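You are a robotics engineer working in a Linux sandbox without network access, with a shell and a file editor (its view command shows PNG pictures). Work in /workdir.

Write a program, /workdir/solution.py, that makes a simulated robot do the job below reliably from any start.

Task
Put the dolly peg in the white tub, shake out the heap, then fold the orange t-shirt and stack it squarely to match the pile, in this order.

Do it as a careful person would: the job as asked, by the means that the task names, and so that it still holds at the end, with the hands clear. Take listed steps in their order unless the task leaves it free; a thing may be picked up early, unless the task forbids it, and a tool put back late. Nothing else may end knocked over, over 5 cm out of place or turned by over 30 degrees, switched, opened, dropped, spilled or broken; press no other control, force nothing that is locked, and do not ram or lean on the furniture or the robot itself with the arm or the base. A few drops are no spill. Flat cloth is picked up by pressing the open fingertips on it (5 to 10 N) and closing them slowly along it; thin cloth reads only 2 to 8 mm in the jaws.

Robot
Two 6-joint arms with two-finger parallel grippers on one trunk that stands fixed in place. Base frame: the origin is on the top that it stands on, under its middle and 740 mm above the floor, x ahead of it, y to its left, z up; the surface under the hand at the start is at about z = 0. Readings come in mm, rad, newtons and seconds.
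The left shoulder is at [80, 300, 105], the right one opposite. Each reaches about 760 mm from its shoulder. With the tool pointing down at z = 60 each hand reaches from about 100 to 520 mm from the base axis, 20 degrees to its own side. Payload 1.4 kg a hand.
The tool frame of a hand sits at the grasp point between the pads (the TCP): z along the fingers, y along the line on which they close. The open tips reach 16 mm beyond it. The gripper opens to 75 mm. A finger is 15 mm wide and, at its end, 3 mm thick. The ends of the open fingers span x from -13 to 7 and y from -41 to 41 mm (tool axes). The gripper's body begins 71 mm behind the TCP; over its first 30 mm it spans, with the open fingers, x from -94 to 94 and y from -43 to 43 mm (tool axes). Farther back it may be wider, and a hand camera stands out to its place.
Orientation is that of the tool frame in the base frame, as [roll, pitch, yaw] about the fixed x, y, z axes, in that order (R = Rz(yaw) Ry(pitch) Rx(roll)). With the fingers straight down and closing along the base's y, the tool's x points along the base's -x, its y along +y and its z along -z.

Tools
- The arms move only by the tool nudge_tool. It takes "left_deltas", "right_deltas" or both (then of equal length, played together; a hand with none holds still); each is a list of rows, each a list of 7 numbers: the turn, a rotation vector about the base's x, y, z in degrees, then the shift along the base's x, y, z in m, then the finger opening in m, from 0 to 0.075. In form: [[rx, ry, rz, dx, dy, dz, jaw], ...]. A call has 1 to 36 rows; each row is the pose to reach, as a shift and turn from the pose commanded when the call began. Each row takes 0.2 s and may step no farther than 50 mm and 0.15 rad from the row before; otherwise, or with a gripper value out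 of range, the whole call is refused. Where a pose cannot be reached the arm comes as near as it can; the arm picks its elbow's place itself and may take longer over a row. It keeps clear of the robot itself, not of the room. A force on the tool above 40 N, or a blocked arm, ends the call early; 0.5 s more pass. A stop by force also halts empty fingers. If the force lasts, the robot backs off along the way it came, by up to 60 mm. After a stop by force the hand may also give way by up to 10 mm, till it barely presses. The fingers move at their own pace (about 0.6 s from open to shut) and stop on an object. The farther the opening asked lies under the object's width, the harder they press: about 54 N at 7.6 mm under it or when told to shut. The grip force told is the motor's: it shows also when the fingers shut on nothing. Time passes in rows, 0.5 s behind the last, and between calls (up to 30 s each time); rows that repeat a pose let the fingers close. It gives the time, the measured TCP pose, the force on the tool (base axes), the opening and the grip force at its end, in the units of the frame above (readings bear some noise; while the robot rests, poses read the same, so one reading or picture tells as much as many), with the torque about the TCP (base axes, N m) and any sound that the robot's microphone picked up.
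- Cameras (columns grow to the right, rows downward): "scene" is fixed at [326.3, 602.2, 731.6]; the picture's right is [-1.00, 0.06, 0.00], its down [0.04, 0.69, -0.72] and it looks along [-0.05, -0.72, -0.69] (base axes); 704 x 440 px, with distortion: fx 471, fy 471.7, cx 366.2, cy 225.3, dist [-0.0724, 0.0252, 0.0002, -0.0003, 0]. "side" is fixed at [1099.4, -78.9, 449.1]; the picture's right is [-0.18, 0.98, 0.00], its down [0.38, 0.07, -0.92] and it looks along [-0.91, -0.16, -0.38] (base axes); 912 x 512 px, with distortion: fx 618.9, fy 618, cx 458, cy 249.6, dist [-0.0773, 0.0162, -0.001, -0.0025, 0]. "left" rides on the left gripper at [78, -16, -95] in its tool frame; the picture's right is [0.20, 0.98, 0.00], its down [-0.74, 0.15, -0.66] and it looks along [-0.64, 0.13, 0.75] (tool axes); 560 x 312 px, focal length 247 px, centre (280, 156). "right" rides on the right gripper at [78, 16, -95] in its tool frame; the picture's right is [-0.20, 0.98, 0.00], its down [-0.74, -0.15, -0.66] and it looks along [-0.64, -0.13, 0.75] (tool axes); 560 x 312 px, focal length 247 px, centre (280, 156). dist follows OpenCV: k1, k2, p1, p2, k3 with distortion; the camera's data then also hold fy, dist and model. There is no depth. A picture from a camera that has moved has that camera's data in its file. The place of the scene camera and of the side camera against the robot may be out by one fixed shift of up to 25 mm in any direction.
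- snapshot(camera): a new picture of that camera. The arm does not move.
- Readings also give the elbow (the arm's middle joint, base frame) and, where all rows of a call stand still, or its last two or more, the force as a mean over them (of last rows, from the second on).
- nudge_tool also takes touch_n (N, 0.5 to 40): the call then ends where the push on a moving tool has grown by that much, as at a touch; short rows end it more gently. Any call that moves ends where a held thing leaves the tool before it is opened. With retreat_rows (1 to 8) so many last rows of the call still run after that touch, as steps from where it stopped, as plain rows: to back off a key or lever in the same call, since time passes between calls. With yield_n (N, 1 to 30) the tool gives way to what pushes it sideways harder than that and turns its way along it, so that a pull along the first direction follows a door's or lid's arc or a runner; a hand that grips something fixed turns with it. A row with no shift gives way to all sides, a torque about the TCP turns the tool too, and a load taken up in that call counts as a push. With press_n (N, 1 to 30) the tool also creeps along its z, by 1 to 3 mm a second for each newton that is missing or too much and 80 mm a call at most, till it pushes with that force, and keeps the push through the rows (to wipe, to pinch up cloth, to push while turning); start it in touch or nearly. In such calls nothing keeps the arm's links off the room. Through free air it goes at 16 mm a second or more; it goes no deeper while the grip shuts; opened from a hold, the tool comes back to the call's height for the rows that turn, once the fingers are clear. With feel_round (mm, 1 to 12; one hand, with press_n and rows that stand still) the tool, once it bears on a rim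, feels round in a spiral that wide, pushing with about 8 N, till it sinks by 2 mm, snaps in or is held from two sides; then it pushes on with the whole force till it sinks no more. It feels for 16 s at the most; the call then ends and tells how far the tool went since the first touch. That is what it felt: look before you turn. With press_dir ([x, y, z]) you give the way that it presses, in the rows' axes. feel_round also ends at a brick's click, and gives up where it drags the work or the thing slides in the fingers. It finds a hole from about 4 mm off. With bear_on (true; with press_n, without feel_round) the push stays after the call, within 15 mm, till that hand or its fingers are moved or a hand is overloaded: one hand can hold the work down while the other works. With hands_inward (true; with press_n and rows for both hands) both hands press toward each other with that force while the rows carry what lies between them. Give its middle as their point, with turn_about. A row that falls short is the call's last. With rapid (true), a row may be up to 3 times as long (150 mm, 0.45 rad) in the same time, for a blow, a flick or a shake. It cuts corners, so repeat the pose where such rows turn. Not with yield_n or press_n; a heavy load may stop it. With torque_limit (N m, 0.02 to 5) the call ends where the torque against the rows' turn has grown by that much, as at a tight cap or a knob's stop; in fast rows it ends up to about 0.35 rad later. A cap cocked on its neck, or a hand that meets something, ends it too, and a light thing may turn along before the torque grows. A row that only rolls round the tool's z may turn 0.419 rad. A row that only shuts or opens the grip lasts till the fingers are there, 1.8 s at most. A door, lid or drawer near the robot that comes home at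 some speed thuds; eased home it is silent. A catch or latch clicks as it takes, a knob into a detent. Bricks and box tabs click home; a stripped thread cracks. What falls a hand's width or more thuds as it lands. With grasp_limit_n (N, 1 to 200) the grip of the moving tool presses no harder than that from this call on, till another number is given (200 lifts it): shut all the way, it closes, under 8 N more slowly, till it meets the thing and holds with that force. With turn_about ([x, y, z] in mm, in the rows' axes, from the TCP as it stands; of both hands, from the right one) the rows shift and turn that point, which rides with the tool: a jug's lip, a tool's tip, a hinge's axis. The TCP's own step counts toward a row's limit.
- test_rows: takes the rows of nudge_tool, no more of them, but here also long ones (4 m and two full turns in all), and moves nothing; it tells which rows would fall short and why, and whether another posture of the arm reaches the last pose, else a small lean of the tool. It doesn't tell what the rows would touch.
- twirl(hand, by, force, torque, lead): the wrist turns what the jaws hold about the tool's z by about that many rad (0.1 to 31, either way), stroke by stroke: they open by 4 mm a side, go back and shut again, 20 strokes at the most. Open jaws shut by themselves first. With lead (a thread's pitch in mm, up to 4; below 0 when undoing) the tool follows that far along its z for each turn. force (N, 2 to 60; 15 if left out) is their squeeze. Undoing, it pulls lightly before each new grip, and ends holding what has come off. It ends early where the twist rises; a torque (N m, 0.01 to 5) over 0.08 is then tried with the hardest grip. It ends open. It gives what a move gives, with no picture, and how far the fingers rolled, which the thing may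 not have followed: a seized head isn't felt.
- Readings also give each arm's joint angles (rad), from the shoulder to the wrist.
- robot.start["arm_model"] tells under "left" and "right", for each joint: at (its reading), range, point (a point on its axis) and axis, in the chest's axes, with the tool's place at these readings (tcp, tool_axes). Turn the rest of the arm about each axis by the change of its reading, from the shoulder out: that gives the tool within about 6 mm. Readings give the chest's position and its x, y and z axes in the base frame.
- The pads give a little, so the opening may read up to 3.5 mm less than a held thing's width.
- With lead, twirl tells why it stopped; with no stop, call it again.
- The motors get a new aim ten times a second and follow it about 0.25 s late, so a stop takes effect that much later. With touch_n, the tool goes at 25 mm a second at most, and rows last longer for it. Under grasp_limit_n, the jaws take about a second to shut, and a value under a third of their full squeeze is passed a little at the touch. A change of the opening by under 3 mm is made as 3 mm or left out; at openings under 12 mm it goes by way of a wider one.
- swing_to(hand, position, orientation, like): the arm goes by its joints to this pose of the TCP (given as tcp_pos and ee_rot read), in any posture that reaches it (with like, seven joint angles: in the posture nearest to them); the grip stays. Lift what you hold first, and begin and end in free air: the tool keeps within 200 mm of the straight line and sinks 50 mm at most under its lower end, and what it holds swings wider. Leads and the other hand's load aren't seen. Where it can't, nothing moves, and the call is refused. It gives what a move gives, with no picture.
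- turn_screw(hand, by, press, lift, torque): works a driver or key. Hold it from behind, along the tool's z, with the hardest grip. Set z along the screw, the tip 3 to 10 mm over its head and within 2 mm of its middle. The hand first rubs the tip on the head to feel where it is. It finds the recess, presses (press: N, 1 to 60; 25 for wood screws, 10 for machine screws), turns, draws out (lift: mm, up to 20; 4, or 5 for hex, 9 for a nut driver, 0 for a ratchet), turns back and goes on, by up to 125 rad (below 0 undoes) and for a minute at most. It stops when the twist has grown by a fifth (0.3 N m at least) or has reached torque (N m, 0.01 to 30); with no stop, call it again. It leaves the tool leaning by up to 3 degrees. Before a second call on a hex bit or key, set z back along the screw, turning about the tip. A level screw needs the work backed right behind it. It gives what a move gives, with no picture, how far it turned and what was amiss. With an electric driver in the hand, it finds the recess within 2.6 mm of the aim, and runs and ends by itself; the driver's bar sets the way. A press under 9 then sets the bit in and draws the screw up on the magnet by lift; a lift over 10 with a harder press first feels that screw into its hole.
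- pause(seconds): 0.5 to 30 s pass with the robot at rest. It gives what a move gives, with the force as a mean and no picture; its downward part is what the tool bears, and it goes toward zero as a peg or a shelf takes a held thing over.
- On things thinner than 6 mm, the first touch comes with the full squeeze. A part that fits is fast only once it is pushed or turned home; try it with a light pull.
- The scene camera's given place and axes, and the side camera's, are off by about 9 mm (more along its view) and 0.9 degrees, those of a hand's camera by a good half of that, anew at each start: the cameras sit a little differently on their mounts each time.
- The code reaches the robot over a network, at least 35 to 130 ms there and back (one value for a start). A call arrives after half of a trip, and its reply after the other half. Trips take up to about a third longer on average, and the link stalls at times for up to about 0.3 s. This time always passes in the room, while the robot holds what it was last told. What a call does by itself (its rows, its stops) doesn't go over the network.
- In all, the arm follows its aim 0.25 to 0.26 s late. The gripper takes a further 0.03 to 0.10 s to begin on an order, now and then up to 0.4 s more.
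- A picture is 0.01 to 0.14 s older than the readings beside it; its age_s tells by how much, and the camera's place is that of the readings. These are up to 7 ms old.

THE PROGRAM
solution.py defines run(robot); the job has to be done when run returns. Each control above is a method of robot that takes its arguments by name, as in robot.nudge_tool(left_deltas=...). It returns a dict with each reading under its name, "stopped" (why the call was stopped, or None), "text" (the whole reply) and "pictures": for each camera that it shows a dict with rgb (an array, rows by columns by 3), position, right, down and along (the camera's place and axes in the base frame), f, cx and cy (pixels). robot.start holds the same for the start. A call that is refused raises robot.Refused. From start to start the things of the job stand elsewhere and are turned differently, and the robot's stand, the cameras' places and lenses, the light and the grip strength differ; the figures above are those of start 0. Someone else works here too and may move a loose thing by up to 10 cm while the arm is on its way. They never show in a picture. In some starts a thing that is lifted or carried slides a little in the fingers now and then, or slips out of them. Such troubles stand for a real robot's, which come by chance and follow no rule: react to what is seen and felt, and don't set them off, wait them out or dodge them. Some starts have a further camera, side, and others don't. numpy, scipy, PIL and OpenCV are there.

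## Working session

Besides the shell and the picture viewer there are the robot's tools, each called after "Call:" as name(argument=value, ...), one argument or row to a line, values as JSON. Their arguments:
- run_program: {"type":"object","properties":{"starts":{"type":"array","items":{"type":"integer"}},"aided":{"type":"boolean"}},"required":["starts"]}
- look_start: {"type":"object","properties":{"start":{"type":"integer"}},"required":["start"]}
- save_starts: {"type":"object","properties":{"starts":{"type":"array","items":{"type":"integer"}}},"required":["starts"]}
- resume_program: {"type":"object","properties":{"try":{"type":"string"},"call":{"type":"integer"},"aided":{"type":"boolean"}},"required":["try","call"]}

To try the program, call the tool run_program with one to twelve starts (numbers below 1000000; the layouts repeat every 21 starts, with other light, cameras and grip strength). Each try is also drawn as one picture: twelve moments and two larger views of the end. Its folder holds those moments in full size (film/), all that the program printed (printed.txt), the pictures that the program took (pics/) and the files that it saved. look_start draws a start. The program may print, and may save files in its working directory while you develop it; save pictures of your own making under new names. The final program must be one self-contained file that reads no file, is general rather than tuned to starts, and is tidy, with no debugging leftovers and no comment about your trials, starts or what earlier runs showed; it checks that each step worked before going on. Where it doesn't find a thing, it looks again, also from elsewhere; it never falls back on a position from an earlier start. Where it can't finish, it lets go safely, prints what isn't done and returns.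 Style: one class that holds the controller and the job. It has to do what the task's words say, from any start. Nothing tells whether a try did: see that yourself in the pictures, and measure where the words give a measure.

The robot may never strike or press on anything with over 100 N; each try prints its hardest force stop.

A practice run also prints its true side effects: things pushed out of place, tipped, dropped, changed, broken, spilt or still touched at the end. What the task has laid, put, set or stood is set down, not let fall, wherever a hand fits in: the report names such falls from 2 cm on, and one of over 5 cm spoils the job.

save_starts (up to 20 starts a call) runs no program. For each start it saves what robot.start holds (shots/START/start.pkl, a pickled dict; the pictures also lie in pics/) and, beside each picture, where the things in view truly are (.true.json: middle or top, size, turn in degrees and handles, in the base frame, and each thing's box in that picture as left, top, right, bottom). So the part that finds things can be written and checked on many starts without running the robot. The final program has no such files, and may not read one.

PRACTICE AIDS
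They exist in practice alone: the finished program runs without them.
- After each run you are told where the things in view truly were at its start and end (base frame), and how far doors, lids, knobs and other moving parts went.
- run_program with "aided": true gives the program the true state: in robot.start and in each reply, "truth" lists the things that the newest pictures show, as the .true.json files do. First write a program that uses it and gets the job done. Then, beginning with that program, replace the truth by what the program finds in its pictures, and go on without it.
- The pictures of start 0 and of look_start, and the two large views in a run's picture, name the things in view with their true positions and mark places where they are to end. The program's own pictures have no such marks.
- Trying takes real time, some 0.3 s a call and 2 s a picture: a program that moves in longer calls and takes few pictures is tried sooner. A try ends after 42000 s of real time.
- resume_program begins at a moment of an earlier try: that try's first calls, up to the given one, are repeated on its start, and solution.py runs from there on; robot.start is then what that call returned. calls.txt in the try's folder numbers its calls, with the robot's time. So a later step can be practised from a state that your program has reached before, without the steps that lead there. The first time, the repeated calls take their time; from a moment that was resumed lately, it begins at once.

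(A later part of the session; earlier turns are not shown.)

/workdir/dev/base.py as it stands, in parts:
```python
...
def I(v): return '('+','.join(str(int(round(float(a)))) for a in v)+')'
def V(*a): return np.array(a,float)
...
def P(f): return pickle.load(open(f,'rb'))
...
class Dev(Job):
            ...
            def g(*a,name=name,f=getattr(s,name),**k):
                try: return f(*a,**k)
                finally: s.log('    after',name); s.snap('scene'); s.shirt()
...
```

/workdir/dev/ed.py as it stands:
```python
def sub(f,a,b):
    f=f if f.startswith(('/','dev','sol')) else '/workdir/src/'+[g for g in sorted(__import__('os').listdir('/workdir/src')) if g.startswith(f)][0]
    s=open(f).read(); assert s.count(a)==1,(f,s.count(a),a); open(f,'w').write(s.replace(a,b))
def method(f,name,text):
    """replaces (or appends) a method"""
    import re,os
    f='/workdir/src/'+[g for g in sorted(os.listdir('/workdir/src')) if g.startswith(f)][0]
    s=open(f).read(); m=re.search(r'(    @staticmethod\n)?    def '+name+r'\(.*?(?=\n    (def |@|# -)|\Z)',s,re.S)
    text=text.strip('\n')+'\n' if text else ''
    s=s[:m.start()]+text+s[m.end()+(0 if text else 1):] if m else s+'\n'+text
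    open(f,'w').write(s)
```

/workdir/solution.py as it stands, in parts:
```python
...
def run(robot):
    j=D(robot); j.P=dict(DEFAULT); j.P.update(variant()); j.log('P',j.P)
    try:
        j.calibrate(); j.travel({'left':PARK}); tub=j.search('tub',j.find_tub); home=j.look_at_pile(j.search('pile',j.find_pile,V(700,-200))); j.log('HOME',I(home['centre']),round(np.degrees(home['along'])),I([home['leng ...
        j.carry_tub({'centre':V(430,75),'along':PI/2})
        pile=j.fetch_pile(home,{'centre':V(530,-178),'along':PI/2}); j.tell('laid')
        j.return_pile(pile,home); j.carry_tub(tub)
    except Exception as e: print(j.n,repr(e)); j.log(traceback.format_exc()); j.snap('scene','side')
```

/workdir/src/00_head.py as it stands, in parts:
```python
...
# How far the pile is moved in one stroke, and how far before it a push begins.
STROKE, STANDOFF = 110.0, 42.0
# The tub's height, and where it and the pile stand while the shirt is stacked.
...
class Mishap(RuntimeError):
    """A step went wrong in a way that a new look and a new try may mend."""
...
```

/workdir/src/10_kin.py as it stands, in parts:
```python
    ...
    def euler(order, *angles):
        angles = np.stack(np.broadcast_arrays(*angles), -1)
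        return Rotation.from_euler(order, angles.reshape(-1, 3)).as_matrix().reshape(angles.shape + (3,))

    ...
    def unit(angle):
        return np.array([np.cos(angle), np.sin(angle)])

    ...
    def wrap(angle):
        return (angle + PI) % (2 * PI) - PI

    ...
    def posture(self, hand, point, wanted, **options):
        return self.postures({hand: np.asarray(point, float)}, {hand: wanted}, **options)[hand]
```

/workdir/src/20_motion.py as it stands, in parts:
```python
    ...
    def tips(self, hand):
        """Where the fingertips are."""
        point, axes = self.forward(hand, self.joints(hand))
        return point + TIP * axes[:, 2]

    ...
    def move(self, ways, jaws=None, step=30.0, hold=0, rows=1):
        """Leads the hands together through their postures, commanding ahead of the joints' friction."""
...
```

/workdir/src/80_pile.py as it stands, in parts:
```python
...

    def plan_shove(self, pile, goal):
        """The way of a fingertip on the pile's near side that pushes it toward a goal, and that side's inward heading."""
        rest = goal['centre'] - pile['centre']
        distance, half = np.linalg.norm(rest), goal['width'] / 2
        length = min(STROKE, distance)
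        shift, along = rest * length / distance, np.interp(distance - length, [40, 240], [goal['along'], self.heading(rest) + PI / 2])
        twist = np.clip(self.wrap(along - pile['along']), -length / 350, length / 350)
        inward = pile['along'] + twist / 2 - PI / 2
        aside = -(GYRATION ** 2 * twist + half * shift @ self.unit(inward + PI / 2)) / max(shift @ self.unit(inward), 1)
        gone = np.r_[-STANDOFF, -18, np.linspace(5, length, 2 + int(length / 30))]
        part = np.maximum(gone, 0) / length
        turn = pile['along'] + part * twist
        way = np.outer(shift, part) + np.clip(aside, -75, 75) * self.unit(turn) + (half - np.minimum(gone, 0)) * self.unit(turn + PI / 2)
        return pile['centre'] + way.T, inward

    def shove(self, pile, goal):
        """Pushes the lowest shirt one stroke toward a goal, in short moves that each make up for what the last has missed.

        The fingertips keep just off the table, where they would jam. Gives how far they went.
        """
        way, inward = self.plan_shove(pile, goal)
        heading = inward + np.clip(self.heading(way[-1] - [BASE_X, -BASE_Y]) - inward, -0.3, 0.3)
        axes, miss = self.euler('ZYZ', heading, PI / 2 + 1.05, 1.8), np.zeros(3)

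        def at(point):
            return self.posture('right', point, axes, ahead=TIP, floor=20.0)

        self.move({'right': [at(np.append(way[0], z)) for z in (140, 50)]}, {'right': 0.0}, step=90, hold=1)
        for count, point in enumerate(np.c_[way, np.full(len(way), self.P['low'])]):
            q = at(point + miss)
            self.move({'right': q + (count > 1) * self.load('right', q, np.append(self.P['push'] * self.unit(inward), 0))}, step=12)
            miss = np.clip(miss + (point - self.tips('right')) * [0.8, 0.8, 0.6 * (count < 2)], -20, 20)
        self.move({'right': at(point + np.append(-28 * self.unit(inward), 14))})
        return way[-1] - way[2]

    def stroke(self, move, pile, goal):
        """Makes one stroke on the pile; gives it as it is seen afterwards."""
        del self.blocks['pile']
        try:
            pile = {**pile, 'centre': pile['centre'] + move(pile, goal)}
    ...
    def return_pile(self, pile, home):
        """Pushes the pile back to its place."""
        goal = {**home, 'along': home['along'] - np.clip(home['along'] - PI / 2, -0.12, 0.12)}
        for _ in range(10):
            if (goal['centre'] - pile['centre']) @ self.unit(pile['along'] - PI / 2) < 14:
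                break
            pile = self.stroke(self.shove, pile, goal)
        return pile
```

View /workdir/runs/050_start0/film.png

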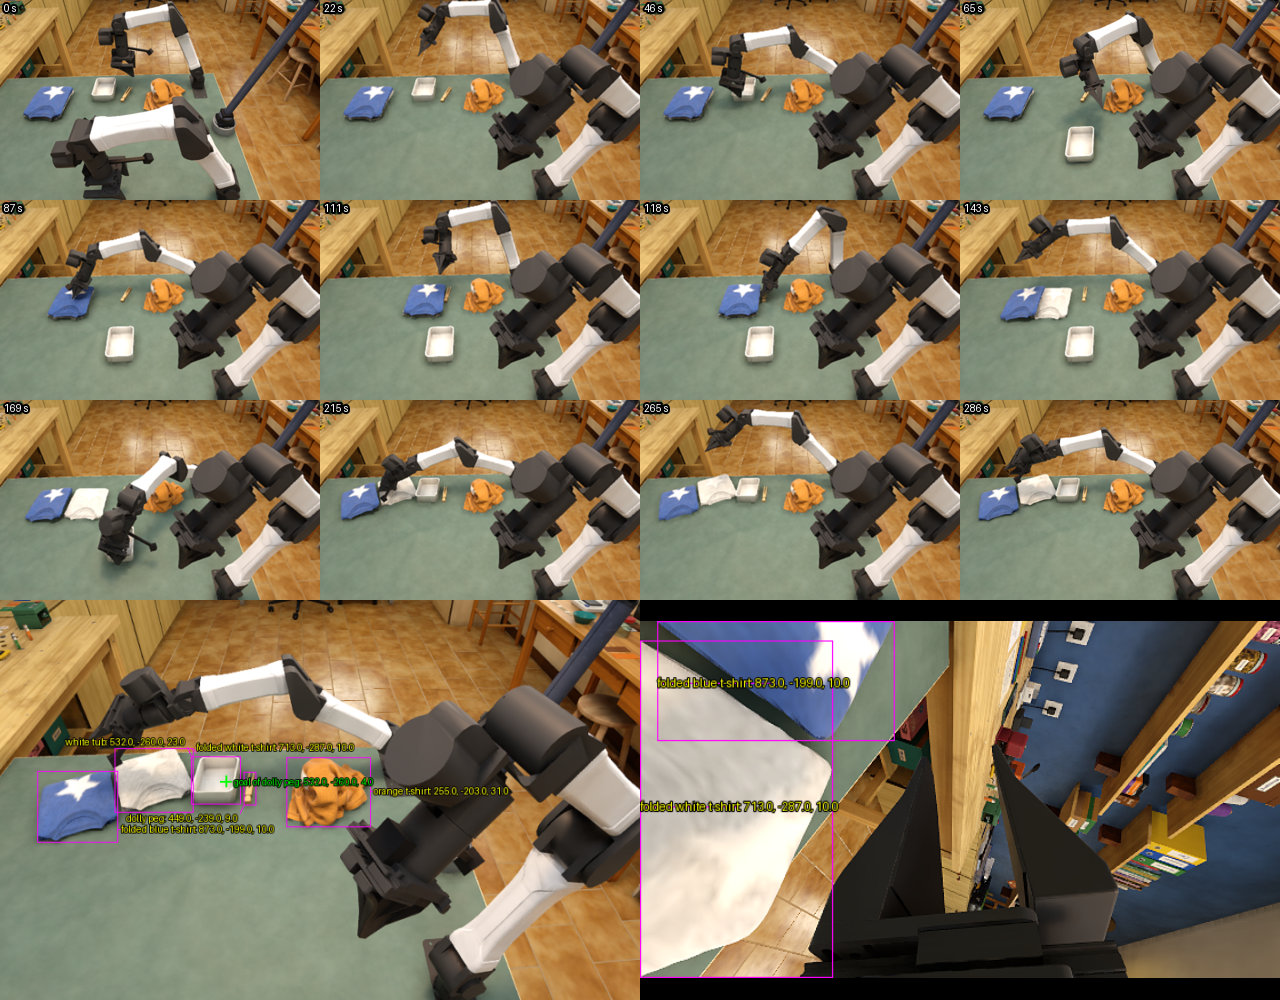

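```bash
cd /workdir; grep -n -A16 'STROKE shove' runs/050_start0/log.txt | head -70; grep -n -A12 'STROKE shove' runs/050_start3/log.txt | head -14; grep -n -A8 'STROKE drag' runs/050_start3/log.txt | head -40
```

```text
64:STROKE shove pile (535,-177) 90 (224,184)
65-[97] shove<m t=113/143  |r (397,-183,45) e(-4,0,-5) F(0,-1,1) w=0.0
66-[98] shove<m t=115/150  |r (399,-183,11) e(-2,0,-1) F(0,-1,2) w=0.0
67-[99] shove<m t=116/159  |r (426,-181,12) e(-1,1,-1) F(-4,0,0) w=0.0
68-[100] shove<m t=118/168  |r (470,-183,30) e(-2,2,0) F(-4,0,0) w=0.0
69-[101] shove<m t=118/171  |r (476,-183,28) e(-4,1,-3) F(-5,0,0) w=0.0
70-[102] shove<m t=120/173  |r (501,-182,28) e(-4,2,-2) F(-5,1,-1) w=0.0
71-[103] shove<m t=121/175  |r (526,-181,29) e(-4,1,-2) F(-4,1,0) w=0.0
72-[104] shove<m t=122/178  |r (553,-180,30) e(-4,2,0) F(-6,0,-1) w=0.0
73-[105] shove<m t=123/179  |r (527,-179,24) e(2,2,-2) F(5,0,0) w=0.0
74-[106] rise<withdraw t=124/181  |r (525,-179,178) e(8,4,8) F(0,0,-1) w=0.0
75-[107] travel<look_down t=126/182  |r (671,-214,223) e(-3,1,4) F(-9,1,-3) w=0.0
76-[109] travel<look_down t=128/184  |r (537,-165,187) e(0,2,-9) F(7,0,2) w=0.0
77-TRUE  white (567,-186) -4 blue (638,-184) -1 tub (438,81) 1 orange (210,-301,2) (354,-133,4) (306,-102,3) (137,-251,8) neck (232,-287,5) own (250,-124,1) (259,-196,1) (156,-252,1) (331,-148,1) top 108.0
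78:STROKE shove pile (640,-176) 90 (222,182)
79-[113] shove<m t=130/188  |r (502,-182,44) e(-4,0,-6) F(-1,0,2) w=0.0
80-[114] shove<m t=132/189  |r (509,-181,23) e(3,1,11) F(-2,0,7) w=0.0
81-[115] shove<m t=133/191  |r (533,-179,22) e(4,4,16) F(-7,0,5) w=0.0
82-[116] shove<m t=134/193  |r (571,-185,24) e(0,3,6) F(-6,0,1) w=0.0
83-[117] shove<m t=135/195  |r (581,-182,23) e(-2,2,5) F(-6,0,1) w=0.0
84-[118] shove<m t=137/197  |r (606,-180,23) e(-2,2,5) F(-6,1,1) w=0.0
85-[119] shove<m t=138/199  |r (632,-178,24) e(-2,2,6) F(-7,-1,1) w=0.0
86-[120] shove<m t=139/200  |r (657,-175,23) e(-2,3,6) F(-8,0,0) w=0.0
87-[121] shove<m t=140/202  |r (636,-172,25) e(6,4,-2) F(7,1,0) w=0.0
88-[122] rise<withdraw t=141/203  |r (628,-173,183) e(6,5,13) F(-6,0,-2) w=0.0
89-[123] travel<look_down t=143/204  |r (724,-213,226) e(-2,-5,0) F(-2,0,1) w=0.0
90-[125] travel<look_down t=145/205  |r (590,-168,182) e(-5,0,-7) F(-7,2,-2) w=0.0
91-TRUE  white (610,-179) -3 blue (738,-175) -2 tub (438,81) 1 orange (210,-301,2) (354,-133,4) (306,-102,3) (137,-251,8) neck (232,-287,5) own (250,-124,1) (259,-196,1) (156,-252,1) (331,-148,1) top 108.0
92:STROKE shove pile (738,-164) 90 (222,166)
93-[129] shove<m t=147/209  |r (601,-160,50) e(-3,3,0) F(1,0,2) w=0.0
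94-[130] shove<m t=148/210  |r (605,-160,23) e(1,3,11) F(-1,0,5) w=0.0
95-[131] shove<m t=150/212  |r (629,-162,24) e(2,4,18) F(-8,-2,3) w=0.0
96-[132] shove<m t=151/214  |r (671,-168,24) e(0,3,8) F(-7,0,0) w=0.0
97-[133] shove<m t=152/216  |r (677,-164,25) e(-1,4,9) F(-8,0,0) w=0.0
98-[134] shove<m t=153/218  |r (697,-164,25) e(-1,4,9) F(-9,0,-1) w=0.0
99-[135] shove<m t=154/220  |r (721,-165,28) e(0,3,13) F(-9,-2,0) w=0.0
100-[136] shove<m t=156/221  |r (700,-161,26) e(7,3,0) F(10,1,1) w=0.0
101-[137] rise<withdraw t=157/223  |r (681,-165,158) e(-4,0,-12) F(2,0,-2) w=0.0
102-[138] travel<look_down t=158/224  |r (751,-200,233) e(-1,-3,0) F(6,0,2) w=0.0
103-[140] travel<look_down t=160/225  |r (619,-164,174) e(-2,0,-10) F(8,-2,1) w=0.0
104-TRUE  white (630,-176) -4 blue (806,-173) -3 tub (438,81) 1 orange (210,-301,2) (354,-133,4) (306,-102,3) (137,-251,8) neck (232,-287,5) own (250,-124,1) (259,-196,1) (156,-252,1) (331,-148,1) top 108.0
105-TUB (556,-258)
106-[144] travel<look_down t=163/229  |r (491,92,213) e(-4,7,-6) F(6,4,4) w=0.0
107-[146] travel<look_down t=164/230  |r (353,50,193) e(-3,1,-6) F(6,3,2) w=0.0
108-[148] carry_tub<carry_tub t=167/233  |r (433,165,83) e(2,8,0) F(-2,-2,-1) w=47.6
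64:STROKE shove pile (526,-188) 103 (220,186)
65-[97] shove<m t=117/141  |r (386,-210,45) e(-6,-3,-5) F(1,0,1) w=0.0
66-[98] shove<m t=119/152  |r (389,-209,4) e(-4,-2,-4) F(0,0,2) w=0.0
67-[99] shove<m t=120/161  |r (418,-200,10) e(-1,0,-1) F(-3,-1,0) w=0.0
68-[100] shove<m t=122/175  |r (460,-194,26) e(-2,0,-2) F(-3,-1,0) w=0.0
69-[101] shove<m t=122/176  |r (471,-193,28) e(0,0,0) F(-5,-1,-1) w=0.0
70-[102] shove<m t=124/178  |r (490,-190,26) e(-2,-2,-2) F(-3,-1,0) w=0.0
71-[103] shove<m t=125/181  |r (514,-185,25) e(-4,-1,-2) F(-4,-2,-1) w=0.0
72-[104] shove<m t=126/183  |r (543,-181,28) e(-3,-2,0) F(-5,-1,0) w=0.0
73-[105] shove<m t=127/185  |r (521,-188,24) e(6,-1,2) F(5,1,1) w=0.0
74-[106] rise<withdraw t=128/186  |r (515,-192,176) e(8,-3,6) F(0,1,0) w=0.0
75-[107] travel<look_down t=130/187  |r (664,-215,230) e(-4,-2,13) F(-3,1,0) w=0.0
76-[109] travel<look_down t=132/189  |r (525,-166,192) e(-4,-2,-3) F(5,-1,2) w=0.0
--
36:STROKE drag pile (827,-152) 122 (223,186)
37-[62] drag<m t=70/74  |r (758,-146,91) e(4,-8,12) F(0,0,1) w=0.0
38-[63] drag<m t=73/77  |r (750,-145,35) e(58,9,116) F(1,0,15) w=0.0
39-[64] drag<m t=77/82  |r (641,-162,36) e(84,15,85) F(8,2,12) w=0.0
40-[65] drag<m t=79/85  |r (641,-161,52) e(-2,-2,-11) F(-1,0,-3) w=0.0
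41-[66] rise<withdraw t=80/86  |r (641,-161,175) e(5,-1,5) F(0,0,0) w=0.0
42-[67] travel<look_down t=82/87  |r (714,-216,228) e(3,-2,6) F(-6,0,-2) w=0.0
43-[69] travel<look_down t=83/88  |r (587,-173,193) e(5,-3,2) F(-6,1,-2) w=0.0
44-TRUE  blue (703,-170) 36 white (715,-167) 33 tub (434,75) -1 orange (210,-301,2) (354,-133,4) (306,-102,3) (137,-251,8) neck (232,-287,5) own (250,-124,1) (259,-196,1) (156,-252,1) (331,-148,1) top 111.0
45:STROKE drag pile (714,-161) 127 (220,186)
46-[73] drag<m t=86/93  |r (720,-230,82) e(7,2,4) F(0,0,0) w=0.0
47-[74] drag<m t=89/96  |r (709,-234,35) e(51,7,88) F(-5,-1,11) w=0.0
48-[75] drag<m t=93/102  |r (557,-228,34) e(87,5,70) F(6,-2,11) w=0.0
49-[76] drag<m t=95/105  |r (565,-227,58) e(5,-1,-5) F(0,0,-2) w=0.0
50-[77] rise<withdraw t=96/106  |r (554,-228,172) e(1,-1,2) F(-2,0,-2) w=0.0
51-[78] travel<look_down t=98/108  |r (613,-187,219) e(1,0,1) F(-7,0,-3) w=0.0
52-[80] travel<look_down t=100/109  |r (473,-148,190) e(-1,0,-10) F(4,0,1) w=0.0
53-TRUE  blue (581,-169) 15 white (584,-167) 12 tub (434,75) -1 orange (210,-301,2) (354,-133,4) (306,-102,3) (137,-251,8) neck (232,-287,5) own (250,-124,1) (259,-196,1) (156,-252,1) (331,-148,1) top 111.0
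54:STROKE drag pile (590,-161) 107 (218,186)
55-[84] drag<m t=103/114  |r (642,-193,86) e(-5,1,8) F(1,-1,1) w=0.0
56-[85] drag<m t=105/118  |r (637,-199,35) e(42,8,72) F(-4,0,14) w=0.0
57-[86] drag<m t=108/123  |r (572,-229,35) e(83,18,73) F(6,2,11) w=0.0
58-[87] drag<m t=110/126  |r (577,-224,57) e(4,3,-6) F(0,0,-2) w=0.0
59-[88] rise<withdraw t=111/127  |r (577,-225,175) e(11,3,5) F(0,-1,0) w=0.0
60-[89] travel<look_down t=113/129  |r (575,-221,215) e(3,-3,-3) F(-2,1,-2) w=0.0
61-[91] travel<look_down t=114/130  |r (439,-179,198) e(1,-1,-6) F(4,-1,2) w=0.0
62-TRUE  blue (518,-194) 12 white (522,-192) 9 tub (434,75) -1 orange (210,-301,2) (354,-133,4) (306,-102,3) (137,-251,8) neck (232,-287,5) own (250,-124,1) (259,-196,1) (156,-252,1) (331,-148,1) top 111.0
```

```bash
cd /workdir; python3 - <<'E'
import sys; sys.path.insert(0,'dev')
from ed import *
sub('80',"PI / 2 + 1.05, 1.8), np.zeros(3)","PI / 2 + self.P['pitch'], 1.8), np.zeros(3)")
sub('80',"[0.8, 0.8, 0.6 * (count < 2)]","[0.8, 0.8, 0.6]")
E
cat > queue.txt <<'E'
low=10,push=0,pitch=0.8
low=10,push=0,pitch=0.8
low=10,push=0,pitch=0.8
low=10,push=0,pitch=1.05
low=10,push=0,pitch=1.05
low=10,push=0,pitch=1.05
E
```

```text
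(no output)
```

Call:
run_program(
  starts=[0,3,7,11,13,20],
  aided=true,
)

```text
start 0: the program ran to its end; ended at 184 s after 160 calls; force stops 0; side effects: none; picture: runs/051_start0/film.png
truly, at the start (base frame, mm): dolly peg middle [442.0, -236.0, 9.0], turned -20.0 degrees; dolly tub top [552.0, -265.0, 4.0], turned -1.0 degrees; orange t-shirt middle [254.0, -203.0, 32.0], its own corners (two of the hem, then the upper outer ends) [[250.0, -124.0, 1.0], [259.0, -196.0, 1.0], [156.0, -252.0, 1.0], [331.0, -148.0, 1.0]], the middle of its top edge [232.0, -287.0, 5.0], 21% lying open; white tub middle [552.0, -265.0, 23.0], turned -1.0 degrees; folded blue t-shirt middle [807.0, -180.0, 31.0], turned -5.0 degrees; folded white t-shirt middle [819.0, -182.0, 10.0], turned -7.0 degrees
truly, at the end (base frame, mm): dolly peg middle [727.0, -223.0, 9.0], turned -1.0 degrees; dolly tub top [540.0, -261.0, 4.0], turned -1.0 degrees; orange t-shirt middle [255.0, -203.0, 31.0], its own corners (two of the hem, then the upper outer ends) [[250.0, -124.0, 1.0], [259.0, -196.0, 1.0], [156.0, -252.0, 1.0], [331.0, -148.0, 1.0]], the middle of its top edge [232.0, -287.0, 5.0], 21% lying open; white tub middle [540.0, -261.0, 23.0], turned -1.0 degrees; folded blue t-shirt middle [817.0, -184.0, 31.0], turned -2.0 degrees; folded white t-shirt middle [832.0, -185.0, 10.0], turned -5.0 degrees
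low=10,push=0,pitch=1.05

start 3: the program ran to its end; ended at 191 s after 161 calls; force stops 0; side effects: none; picture: runs/051_start3/film.png
truly, at the start (base frame, mm): dolly peg middle [444.0, -224.0, 9.0], turned 10.0 degrees; dolly tub top [545.0, -240.0, 4.0], turned -1.0 degrees; orange t-shirt middle [254.0, -203.0, 32.0], its own corners (two of the hem, then the upper outer ends) [[250.0, -124.0, 1.0], [259.0, -196.0, 1.0], [156.0, -252.0, 1.0], [331.0, -148.0, 1.0]], the middle of its top edge [232.0, -287.0, 5.0], 21% lying open; white tub middle [545.0, -240.0, 23.0], turned -1.0 degrees; folded blue t-shirt middle [812.0, -163.0, 31.0], turned 30.0 degrees
truly, at the end (base frame, mm): dolly peg middle [736.0, -205.0, 9.0], turned 16.0 degrees; dolly tub top [527.0, -231.0, 4.0], turned 0.0 degrees; orange t-shirt middle [258.0, -203.0, 27.0], its own corners (two of the hem, then the upper outer ends) [[249.0, -124.0, 1.0], [259.0, -196.0, 1.0], [156.0, -252.0, 1.0], [331.0, -148.0, 1.0]], the middle of its top edge [232.0, -287.0, 5.0], 20% lying open; white tub middle [527.0, -231.0, 23.0], turned 0.0 degrees; folded blue t-shirt middle [814.0, -151.0, 31.0], turned 15.0 degrees; folded white t-shirt middle [820.0, -148.0, 10.0], turned 13.0 degrees
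low=10,push=0,pitch=0.8

start 7: the program ran to its end; ended at 181 s after 139 calls; force stops 0; side effects: tee pile was pushed out of place; picture: runs/051_start7/film.png
truly, at the start (base frame, mm): dolly peg middle [435.0, -298.0, 9.0], turned -18.0 degrees; dolly tub top [536.0, -287.0, 4.0], turned 0.0 degrees; orange t-shirt middle [254.0, -203.0, 32.0], its own corners (two of the hem, then the upper outer ends) [[250.0, -124.0, 1.0], [259.0, -196.0, 1.0], [156.0, -252.0, 1.0], [331.0, -148.0, 1.0]], the middle of its top edge [232.0, -287.0, 5.0], 21% lying open; white tub middle [536.0, -287.0, 23.0], turned 0.0 degrees; folded blue t-shirt middle [745.0, -189.0, 31.0], turned 17.0 degrees; folded white t-shirt middle [749.0, -187.0, 10.0], turned 14.0 degrees
truly, at the end (base frame, mm): dolly peg middle [432.0, -298.0, 9.0], turned -15.0 degrees; dolly tub top [537.0, -279.0, 4.0], turned 0.0 degrees; orange t-shirt middle [254.0, -203.0, 32.0], its own corners (two of the hem, then the upper outer ends) [[250.0, -124.0, 1.0], [259.0, -196.0, 1.0], [156.0, -252.0, 1.0], [331.0, -148.0, 1.0]], the middle of its top edge [232.0, -287.0, 5.0], 21% lying open; white tub middle [537.0, -279.0, 23.0], turned 0.0 degrees; folded white t-shirt middle [702.0, -173.0, 10.0], turned 4.0 degrees; folded blue t-shirt middle [744.0, -175.0, 31.0], turned 10.0 degrees
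low=10,push=0,pitch=1.05

start 11: the program ran to its end; ended at 231 s after 193 calls; force stops 0; side effects: none; picture: runs/051_start11/film.png
truly, at the start (base frame, mm): dolly peg middle [450.0, -237.0, 9.0], turned 7.0 degrees; dolly tub top [557.0, -298.0, 4.0], turned 8.0 degrees; orange t-shirt middle [236.0, -197.0, 32.0], its own corners (two of the hem, then the upper outer ends) [[240.0, -276.0, 1.0], [231.0, -204.0, 1.0], [334.0, -148.0, 1.0], [159.0, -252.0, 1.0]], the middle of its top edge [258.0, -113.0, 5.0], 21% lying open; white tub middle [557.0, -298.0, 23.0], turned 8.0 degrees; folded blue t-shirt middle [777.0, -220.0, 31.0], turned 28.0 degrees; folded white t-shirt middle [788.0, -218.0, 10.0], turned 25.0 degrees
truly, at the end (base frame, mm): dolly peg middle [451.0, -237.0, 9.0], turned 3.0 degrees; dolly tub top [547.0, -292.0, 4.0], turned 8.0 degrees; orange t-shirt middle [236.0, -197.0, 32.0], its own corners (two of the hem, then the upper outer ends) [[240.0, -276.0, 1.0], [231.0, -204.0, 1.0], [334.0, -148.0, 1.0], [159.0, -252.0, 1.0]], the middle of its top edge [258.0, -113.0, 5.0], 21% lying open; white tub middle [547.0, -292.0, 23.0], turned 8.0 degrees; folded blue t-shirt middle [758.0, -191.0, 31.0], turned 13.0 degrees; folded white t-shirt middle [761.0, -189.0, 10.0], turned 11.0 degrees
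low=10,push=0,pitch=0.8

start 13: the program ran to its end; ended at 166 s after 139 calls; force stops 0; side effects: none; picture: runs/051_start13/film.png
truly, at the start (base frame, mm): dolly peg middle [452.0, -244.0, 9.0], turned 11.0 degrees; dolly tub top [550.0, -255.0, 4.0], turned 4.0 degrees; orange t-shirt middle [254.0, -203.0, 32.0], its own corners (two of the hem, then the upper outer ends) [[250.0, -124.0, 1.0], [259.0, -196.0, 1.0], [156.0, -252.0, 1.0], [331.0, -148.0, 1.0]], the middle of its top edge [232.0, -287.0, 5.0], 21% lying open; white tub middle [550.0, -255.0, 23.0], turned 4.0 degrees; folded blue t-shirt middle [734.0, -267.0, 31.0], turned 7.0 degrees; folded white t-shirt middle [738.0, -265.0, 10.0], turned 4.0 degrees
truly, at the end (base frame, mm): dolly peg middle [451.0, -244.0, 9.0], turned 9.0 degrees; dolly tub top [537.0, -253.0, 4.0], turned 4.0 degrees; orange t-shirt middle [254.0, -203.0, 32.0], its own corners (two of the hem, then the upper outer ends) [[250.0, -124.0, 1.0], [259.0, -196.0, 1.0], [156.0, -252.0, 1.0], [331.0, -148.0, 1.0]], the middle of its top edge [232.0, -287.0, 5.0], 21% lying open; white tub middle [537.0, -253.0, 23.0], turned 4.0 degrees; folded blue t-shirt middle [726.0, -241.0, 31.0], turned 9.0 degrees; folded white t-shirt middle [720.0, -237.0, 10.0], turned 7.0 degrees
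low=10,push=0,pitch=1.05

start 20: the program ran to its end; ended at 181 s after 156 calls; force stops 0; side effects: none; picture: runs/051_start20/film.png
truly, at the start (base frame, mm): dolly peg middle [435.0, -228.0, 9.0], turned -7.0 degrees; dolly tub top [549.0, -244.0, 4.0], turned 3.0 degrees; orange t-shirt middle [254.0, -203.0, 32.0], its own corners (two of the hem, then the upper outer ends) [[250.0, -124.0, 1.0], [259.0, -196.0, 1.0], [156.0, -252.0, 1.0], [331.0, -148.0, 1.0]], the middle of its top edge [232.0, -287.0, 5.0], 21% lying open; white tub middle [549.0, -244.0, 23.0], turned 3.0 degrees; folded blue t-shirt middle [800.0, -194.0, 31.0], turned 35.0 degrees; folded white t-shirt middle [811.0, -192.0, 10.0], turned 33.0 degrees
truly, at the end (base frame, mm): dolly peg middle [437.0, -226.0, 9.0], turned -12.0 degrees; dolly tub top [530.0, -242.0, 4.0], turned 3.0 degrees; orange t-shirt middle [255.0, -203.0, 30.0], its own corners (two of the hem, then the upper outer ends) [[250.0, -124.0, 1.0], [259.0, -196.0, 1.0], [156.0, -252.0, 1.0], [331.0, -148.0, 1.0]], the middle of its top edge [232.0, -287.0, 5.0], 21% lying open; white tub middle [530.0, -242.0, 23.0], turned 3.0 degrees; folded blue t-shirt middle [800.0, -173.0, 31.0], turned 25.0 degrees; folded white t-shirt middle [796.0, -174.0, 10.0], turned 23.0 degrees
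low=10,push=0,pitch=0.8
```

```bash
cd /workdir; python3 dev/strokes.py 051 | sed 's/orange[-0-9. ]*//'
```

```text
-- 0
HOME (813,-165) 89 (225,184)
laid -> blue 524,-186,10 white +4,+2,-3 
shove (525,-180) 101 (221,185) -> blue 636,-188,-7 white +17,-1,-3 w0. z 8 11 9 6 9 10 11
shove (638,-181) 84 (223,185) -> blue 749,-184,0 white +12,+0,-2 w0. z 9 11 9 9 10 11 12
shove (754,-173) 92 (220,185) -> blue 817,-184,-2 white +15,-0,-3 w0. z 13 13 10 11 10
-- 3
HOME (825,-152) 121 (221,188)
laid -> blue 523,-181,9 white +4,+0,-3 
shove (531,-176) 100 (218,186) -> blue 634,-173,4 white +8,+1,-2 w0. z 6 14 7 8 10 9 12
shove (642,-166) 94 (219,187) -> blue 743,-155,20 white +10,+1,-3 w0. z 9 11 9 10 11 11 11
shove (756,-147) 111 (221,188) -> blue 814,-151,15 white +7,+1,-2 w0. z 12 14 8 11 10 12
-- 7
HOME (743,-185) 109 (220,183)
laid -> blue 531,-179,5 white +7,+1,-2 
shove (526,-179) 95 (218,182) -> blue 641,-175,9 white -20,+4,-3 w0. z 7 12 11 11 13 15 16
shove (637,-176) 99 (217,183) -> blue 744,-175,10 white -41,+9,-6 w0. z 10 10 12 13 16 16 16
-- 11
HOME (771,-218) 119 (225,189)
laid -> blue 551,-179,14 white +3,+1,-3 
shove (538,-180) 104 (222,186) -> blue 643,-184,-1 white +10,-1,-3 w0. z 6 15 11 9 4 9 11
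shove (633,-186) 90 (222,184) -> blue 736,-187,16 white +4,+2,-2 w0. z 9 10 12 8 10 10 11
shove (730,-186) 108 (225,189) -> blue 755,-190,13 white +3,+1,-2 w0. z 12 10 12 9 10
shove (747,-190) 103 (218,188) -> blue 758,-191,13 white +3,+1,-2 w0. z 13 11 11 10 10
-- 13
HOME (731,-281) 97 (223,187)
laid -> blue 537,-176,6 white +7,+2,-3 
shove (532,-186) 95 (220,185) -> blue 630,-216,-18 white +1,+1,-1 w0. z 9 11 10 8 11 11 12
shove (626,-228) 72 (222,185) -> blue 726,-241,9 white -5,+5,-2 w0. z 9 11 11 10 9 12 11
-- 20
HOME (795,-203) 126 (221,184)
laid -> blue 540,-167,4 white +9,+0,-3 
shove (530,-176) 93 (218,183) -> blue 651,-170,10 white -8,+2,-3 w0. z 6 18 17 18 18 18 17
shove (645,-182) 99 (218,185) -> blue 761,-169,27 white +0,-1,-2 w0. z 9 12 12 14 16 17 18
shove (756,-181) 117 (218,184) -> blue 800,-173,25 white -4,+1,-2 w0. z 12 13 16 16 18
```

```bash
cd /workdir; for k in 7 20 11; do grep 'shove' runs/051_start$k/log.txt | cut -c1-100| sed 's/shove<m t=[0-9/]*//' | head -34; done; grep -h 'drag<m' runs/051_start7/log.txt | cut -c1-90 | head -8
```

```text
STROKE shove pile (526,-179) 95 (218,182)
[78]   |r (389,-184,45) e(-3,-2,-5) F(0,0,1) w=0.0
[79]   |r (390,-183,7) e(-2,-1,-3) F(0,-1,2) w=0.0
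[80]   |r (421,-180,12) e(3,-1,1) F(-3,1,0) w=0.0
[81]   |r (438,-178,11) e(2,0,1) F(-5,0,-1) w=0.0
[82]   |r (459,-177,11) e(-4,4,1) F(-5,0,2) w=0.0
[83]   |r (489,-180,13) e(-5,5,4) F(-5,0,2) w=0.0
[84]   |r (519,-182,15) e(-3,7,8) F(-6,0,3) w=0.0
[85]   |r (546,-184,16) e(-1,8,12) F(-8,1,4) w=0.0
[86]   |r (512,-191,14) e(-3,-2,-10) F(5,-1,0) w=0.0
STROKE shove pile (637,-176) 99 (217,183)
[94]   |r (498,-180,45) e(-4,-1,-4) F(1,0,0) w=0.0
[95]   |r (502,-178,10) e(-1,0,0) F(0,0,2) w=0.0
[96]   |r (526,-175,10) e(-1,-1,0) F(-4,-1,0) w=0.0
[97]   |r (547,-174,12) e(-2,-2,2) F(-4,0,0) w=0.0
[98]   |r (574,-172,13) e(-2,2,4) F(-6,0,2) w=0.0
[99]   |r (598,-175,16) e(-3,5,9) F(-8,0,2) w=0.0
[100]   |r (626,-180,16) e(-2,6,12) F(-9,0,2) w=0.0
[101]   |r (650,-184,16) e(-1,7,16) F(-9,0,2) w=0.0
[102]   |r (626,-185,19) e(4,6,-6) F(6,1,0) w=0.0
STROKE shove pile (530,-176) 93 (218,183)
[93]   |r (391,-176,43) e(-4,-1,-7) F(1,-1,1) w=0.0
[94]   |r (393,-176,6) e(-3,-1,-4) F(0,0,3) w=0.0
[95]   |r (427,-169,18) e(4,3,5) F(-4,1,-1) w=0.0
[96]   |r (444,-170,17) e(5,5,9) F(-4,0,2) w=0.0
[97]   |r (470,-174,18) e(5,7,14) F(-6,0,4) w=0.0
[98]   |r (495,-178,18) e(5,11,19) F(-6,0,4) w=0.0
[99]   |r (523,-184,18) e(7,13,23) F(-6,0,5) w=0.0
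[100]   |r (548,-191,17) e(8,14,26) F(-8,1,6) w=0.0
[101]   |r (517,-191,20) e(-2,4,-4) F(4,0,0) w=0.0
STROKE shove pile (645,-182) 99 (218,185)
[109]   |r (507,-195,43) e(-4,-2,-7) F(0,0,2) w=0.0
[110]   |r (509,-193,9) e(-2,0,-1) F(0,-1,2) w=0.0
[111]   |r (535,-189,12) e(0,0,1) F(-4,-1,0) w=0.0
[112]   |r (556,-189,12) e(-1,-1,2) F(-4,0,1) w=0.0
[113]   |r (584,-193,14) e(-1,4,5) F(-6,0,1) w=0.0
[114]   |r (612,-205,16) e(0,7,9) F(-6,1,2) w=0.0
[115]   |r (640,-219,17) e(1,7,14) F(-6,1,2) w=0.0
[116]   |r (669,-229,18) e(3,8,19) F(-7,1,3) w=0.0
[117]   |r (638,-236,13) e(-2,3,-11) F(5,0,0) w=0.0
STROKE shove pile (756,-181) 117 (218,184)
[125]   |r (597,-172,41) e(-5,2,-8) F(0,1,1) w=0.0
[126]   |r (602,-171,12) e(-1,3,2) F(0,0,2) w=0.0
[127]   |r (625,-167,13) e(0,-2,4) F(-5,-1,1) w=0.0
[128]   |r (646,-159,16) e(2,-2,9) F(-6,-2,2) w=0.0
[129]   |r (659,-162,16) e(-1,6,13) F(-8,0,2) w=0.0
[130]   |r (681,-176,18) e(2,11,18) F(-7,0,2) w=0.0
[131]   |r (652,-192,12) e(-2,3,-12) F(7,1,-1) w=0.0
STROKE shove pile (538,-180) 104 (222,186)
[112]   |r (392,-172,44) e(-3,-3,-6) F(0,0,2) w=0.0
[113]   |r (393,-172,6) e(-2,-3,-4) F(0,-1,2) w=0.0
[114]   |r (424,-161,15) e(4,0,3) F(-2,-2,0) w=0.0
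[115]   |r (441,-159,11) e(3,0,2) F(-3,1,0) w=0.0
[116]   |r (464,-157,9) e(-1,4,1) F(-5,0,1) w=0.0
[117]   |r (488,-164,4) e(-6,2,-5) F(-4,0,0) w=0.0
[118]   |r (520,-166,9) e(-5,2,-3) F(-4,1,1) w=0.0
[119]   |r (546,-167,11) e(-5,2,-2) F(-4,0,0) w=0.0
[120]   |r (513,-169,16) e(-6,4,-7) F(2,1,-2) w=0.0
STROKE shove pile (633,-186) 90 (222,184)
[128]   |r (492,-183,43) e(-5,-2,-7) F(1,0,1) w=0.0
[129]   |r (495,-183,9) e(-2,-1,-1) F(0,-2,3) w=0.0
[130]   |r (521,-181,10) e(-1,-1,0) F(-4,0,0) w=0.0
[131]   |r (543,-181,12) e(-1,2,1) F(-5,0,0) w=0.0
[132]   |r (566,-195,8) e(-4,4,-1) F(-5,0,1) w=0.0
[133]   |r (595,-211,10) e(-4,2,0) F(-5,0,1) w=0.0
[134]   |r (621,-223,10) e(-5,2,-1) F(-6,1,1) w=0.0
[135]   |r (650,-239,11) e(-4,-1,1) F(-6,0,0) w=0.0
[136]   |r (622,-239,18) e(1,1,-6) F(5,0,-1) w=0.0
STROKE shove pile (730,-186) 108 (225,189)
[148]   |r (574,-158,43) e(-3,0,-7) F(0,1,0) w=0.0
[149]   |r (577,-157,12) e(0,0,2) F(0,0,2) w=0.0
[150]   |r (600,-153,10) e(0,-2,2) F(-5,-1,1) w=0.0
[151]   |r (622,-149,12) e(1,-2,3) F(-5,-2,1) w=0.0
[152]   |r (634,-162,9) e(-3,2,2) F(-5,-1,1) w=0.0
[153]   |r (654,-183,10) e(-3,2,3) F(-6,0,0) w=0.0
[154]   |r (628,-192,15) e(0,2,-9) F(4,1,0) w=0.0
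STROKE shove pile (747,-190) 103 (218,188)
[162]   |r (592,-146,43) e(-4,3,-7) F(0,0,2) w=0.0
[163]   |r (596,-146,13) e(0,3,3) F(0,0,1) w=0.0
[164]   |r (620,-145,11) e(-1,1,3) F(-5,0,1) w=0.0
[165]   |r (640,-144,11) e(-1,1,4) F(-5,-1,0) w=0.0
[166]   |r (648,-163,10) e(-2,0,3) F(-6,0,0) w=0.0
[54] drag<m t=66/68  |r (710,-226,79) e(0,-4,1) F(-4,0,-1) w=0.0
[55] drag<m t=69/72  |r (704,-228,25) e(48,4,77) F(-3,-1,11) w=0.0
[56] drag<m t=72/79  |r (581,-209,27) e(81,2,67) F(7,-1,12) w=0.0
[57] drag<m t=74/82  |r (592,-211,55) e(2,-4,-8) F(-1,-1,-2) w=0.0
[65] drag<m t=83/92  |r (633,-192,56) e(-3,-2,-22) F(6,1,0) w=0.0
[66] drag<m t=85/96  |r (630,-193,26) e(45,11,62) F(4,0,14) w=0.0
[67] drag<m t=89/102  |r (524,-191,27) e(79,11,60) F(8,-1,11) w=0.0
[68] drag<m t=90/105  |r (536,-193,57) e(1,-3,-6) F(0,0,-2) w=0.0
```

```bash
cd /workdir; python3 - <<'E'
import sys; sys.path.insert(0,'dev')
from ed import *
method('80','plan_shove','''
    def plan_shove(self, pile, goal):
        """The way of a fingertip on the pile's near side that steers it toward a goal, and that side's inward heading."""
        rest, half = goal['centre'] - pile['centre'], goal['width'] / 2
        count = int(np.linalg.norm(rest) / STROKE) + 1

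        def misses(x):
            length, twists, slips = x[0], x[0] * x[1:count + 1] / 350, 0.12 * x[count + 1:]
            headings = pile['along'] - PI / 2 + twists.cumsum() - twists / 2 + slips
            return np.r_[length * self.unit(headings).sum(1) - rest,
                         70 * self.wrap(pile['along'] + twists.sum() - goal['along']), 4 * x[1:]]

        bounds = np.r_[8, -np.ones(2 * count)], np.r_[1.1 * STROKE, np.ones(2 * count)]
        length, twist, slip = least_squares(misses, np.mean(bounds, 0), bounds=bounds).x[[0, 1, count + 1]]
        twist, slip = length * twist / 350, 0.12 * slip
        inward, aside = pile['along'] + twist / 2 - PI / 2, -GYRATION ** 2 * twist / length - half * slip
        gone = np.r_[-STANDOFF, -32, -18, np.linspace(5, length, 2 + int(length / 30))]
        part = np.maximum(gone, 0) / length
        turn = pile['along'] + part * twist
        way = np.outer(length * self.unit(inward + slip), part) + aside * self.unit(turn)
        return pile['centre'] + (way + (half - np.minimum(gone, 0)) * self.unit(turn + PI / 2)).T, inward
''')
method('80','shove','''
    def shove(self, pile, goal):
        """Pushes the lowest shirt one stroke toward a goal, in short moves that each make up for what the last has missed.

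        The fingertips first feel for the table and then keep just off it. Gives how far they went.
        """
        way, inward = self.plan_shove(pile, goal)
        heading = inward + np.clip(self.heading(way[-1] - [BASE_X, -BASE_Y]) - inward, -0.3, 0.3)
        axes, miss = self.euler('ZYZ', heading, PI / 2 + self.P['pitch'], 1.8), np.zeros(3)

        def at(point):
            return self.posture('right', point, axes, ahead=TIP, floor=10.0)

        self.move({'right': [at(np.append(way[0], z)) for z in (140, 35)]}, {'right': 0.0}, step=90, hold=1)
        self.move({'right': at(np.append(way[0], -16))}, step=12, hold=1)
        table = self.tips('right')[2]
        if table > 16:
            raise Mishap('the fingers have come down on something else')
        for point in np.c_[way[1:], np.full(len(way) - 1, table + self.P['low'])]:
            self.move({'right': at(point + miss)}, step=12)
            miss = np.clip(miss + (point - self.tips('right')) * [0.8, 0.8, 0.6], -15, 15)
        self.move({'right': at(point + np.append(-28 * self.unit(inward), 14))})
        return way[-1] - way[3]
''')
sub('80',"""        goal = {**home, 'along': home['along'] - np.clip(home['along'] - PI / 2, -0.12, 0.12)}
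        for _ in range(10):
            if (goal['centre'] - pile['centre']) @ self.unit(pile['along'] - PI / 2) < 14:
                break
            pile = self.stroke(self.shove, pile, goal)""","""        for _ in range(10):
            if (home['centre'] - pile['centre']) @ self.unit(pile['along'] - PI / 2) < 14:
                break
            pile = self.stroke(self.shove, pile, home)""")
sub('00',"STROKE, STANDOFF = 110.0, 42.0","STROKE, STANDOFF = 110.0, 50.0")
E
cat > /tmp/t.py <<'E'
import sys; sys.path.insert(0,'/workdir/dev')
from base import *
j=Job.__new__(Job)
for hc,ha in [((731,-281),97),((771,-218),119),((825,-152),121),((740,-160),71),((795,-203),126)]:
  for c0 in ((425,-178),(530,-178)):
    p={'centre':V(*c0),'along':np.radians(95)}; g={'centre':V(*hc),'along':np.radians(ha),'width':186}
    out=[]
    for k in range(6):
        if (g['centre']-p['centre'])@j.unit(p['along']-PI/2)<14: break
        way,inw=j.plan_shove(p,g); tw=2*(inw+PI/2-p['along']); a=p['along']+tw
        aside=(way[0]-p['centre'])@j.unit(p['along'])
        c=way[-1]-aside*j.unit(a)-93*j.unit(a+PI/2); p={'centre':c,'along':a}; out.append(f"{I(c)} {np.degrees(a):.0f} as{aside:.0f}")
    print(hc,ha,*out,sep=' | ')
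E
python3 /tmp/t.py
cat > queue.txt <<'E'
low=4,pitch=0.8
low=4,pitch=0.8
low=4,pitch=0.8
low=4,pitch=0.8
low=4,pitch=0.8
low=4,pitch=0.8
low=4,pitch=0.8
low=4,pitch=0.8
E
sed -i "s/j.travel({'left':PARK}); tub=j.search('tub',j.find_tub);/j.travel({'left':PARK}); tub=j.put_peg_in_tub();/" solution.py; cat solution.py
```

```text
(731, -281) | 97 | (532,-198) 77 as43 | (631,-242) 69 as25 | (734,-276) 87 as-20
(731, -281) | 97 | (607,-189) 82 as43 | (679,-216) 70 as43 | (746,-244) 79 as-14
(771, -218) | 119 | (512,-192) 81 as43 | (597,-215) 82 as7 | (685,-226) 97 as-20 | (772,-215) 111 as-20
(771, -218) | 119 | (611,-190) 82 as43 | (692,-206) 90 as-8 | (774,-207) 103 as-20
(825, -152) | 121 | (527,-182) 85 as22 | (628,-192) 88 as-2 | (729,-186) 103 as-25 | (825,-152) 120 as-29
(825, -152) | 121 | (630,-183) 88 as21 | (730,-181) 103 as-23 | (825,-151) 119 as-26
(740, -160) | 71 | (530,-160) 100 as-12 | (635,-147) 89 as15 | (740,-160) 72 as28
(740, -160) | 71 | (634,-160) 91 as-4 | (740,-161) 74 as20
(795, -203) | 126 | (518,-194) 80 as43 | (610,-216) 86 as-3 | (704,-221) 102 as-20 | (796,-200) 117 as-20
(795, -203) | 126 | (619,-192) 81 as42 | (708,-206) 95 as-20 | (797,-197) 110 as-20
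import sys; sys.path.insert(0,'/workdir/dev')
from full import *
def run(robot):
    j=D(robot); j.P=dict(DEFAULT); j.P.update(variant()); j.log('P',j.P)
    try:
        j.calibrate(); j.travel({'left':PARK}); tub=j.put_peg_in_tub(); home=j.look_at_pile(j.search('pile',j.find_pile,V(700,-200))); j.log('HOME',I(home['centre']),round(np.degrees(home['along'])),I([home['length'],home['width']]))
        j.carry_tub({'centre':V(430,75),'along':PI/2})
        pile=j.fetch_pile(home,{'centre':V(530,-178),'along':PI/2}); j.tell('laid')
        j.return_pile(pile,home); j.carry_tub(tub)
    except Exception as e: print(j.n,repr(e)); j.log(traceback.format_exc()); j.snap('scene','side')
```

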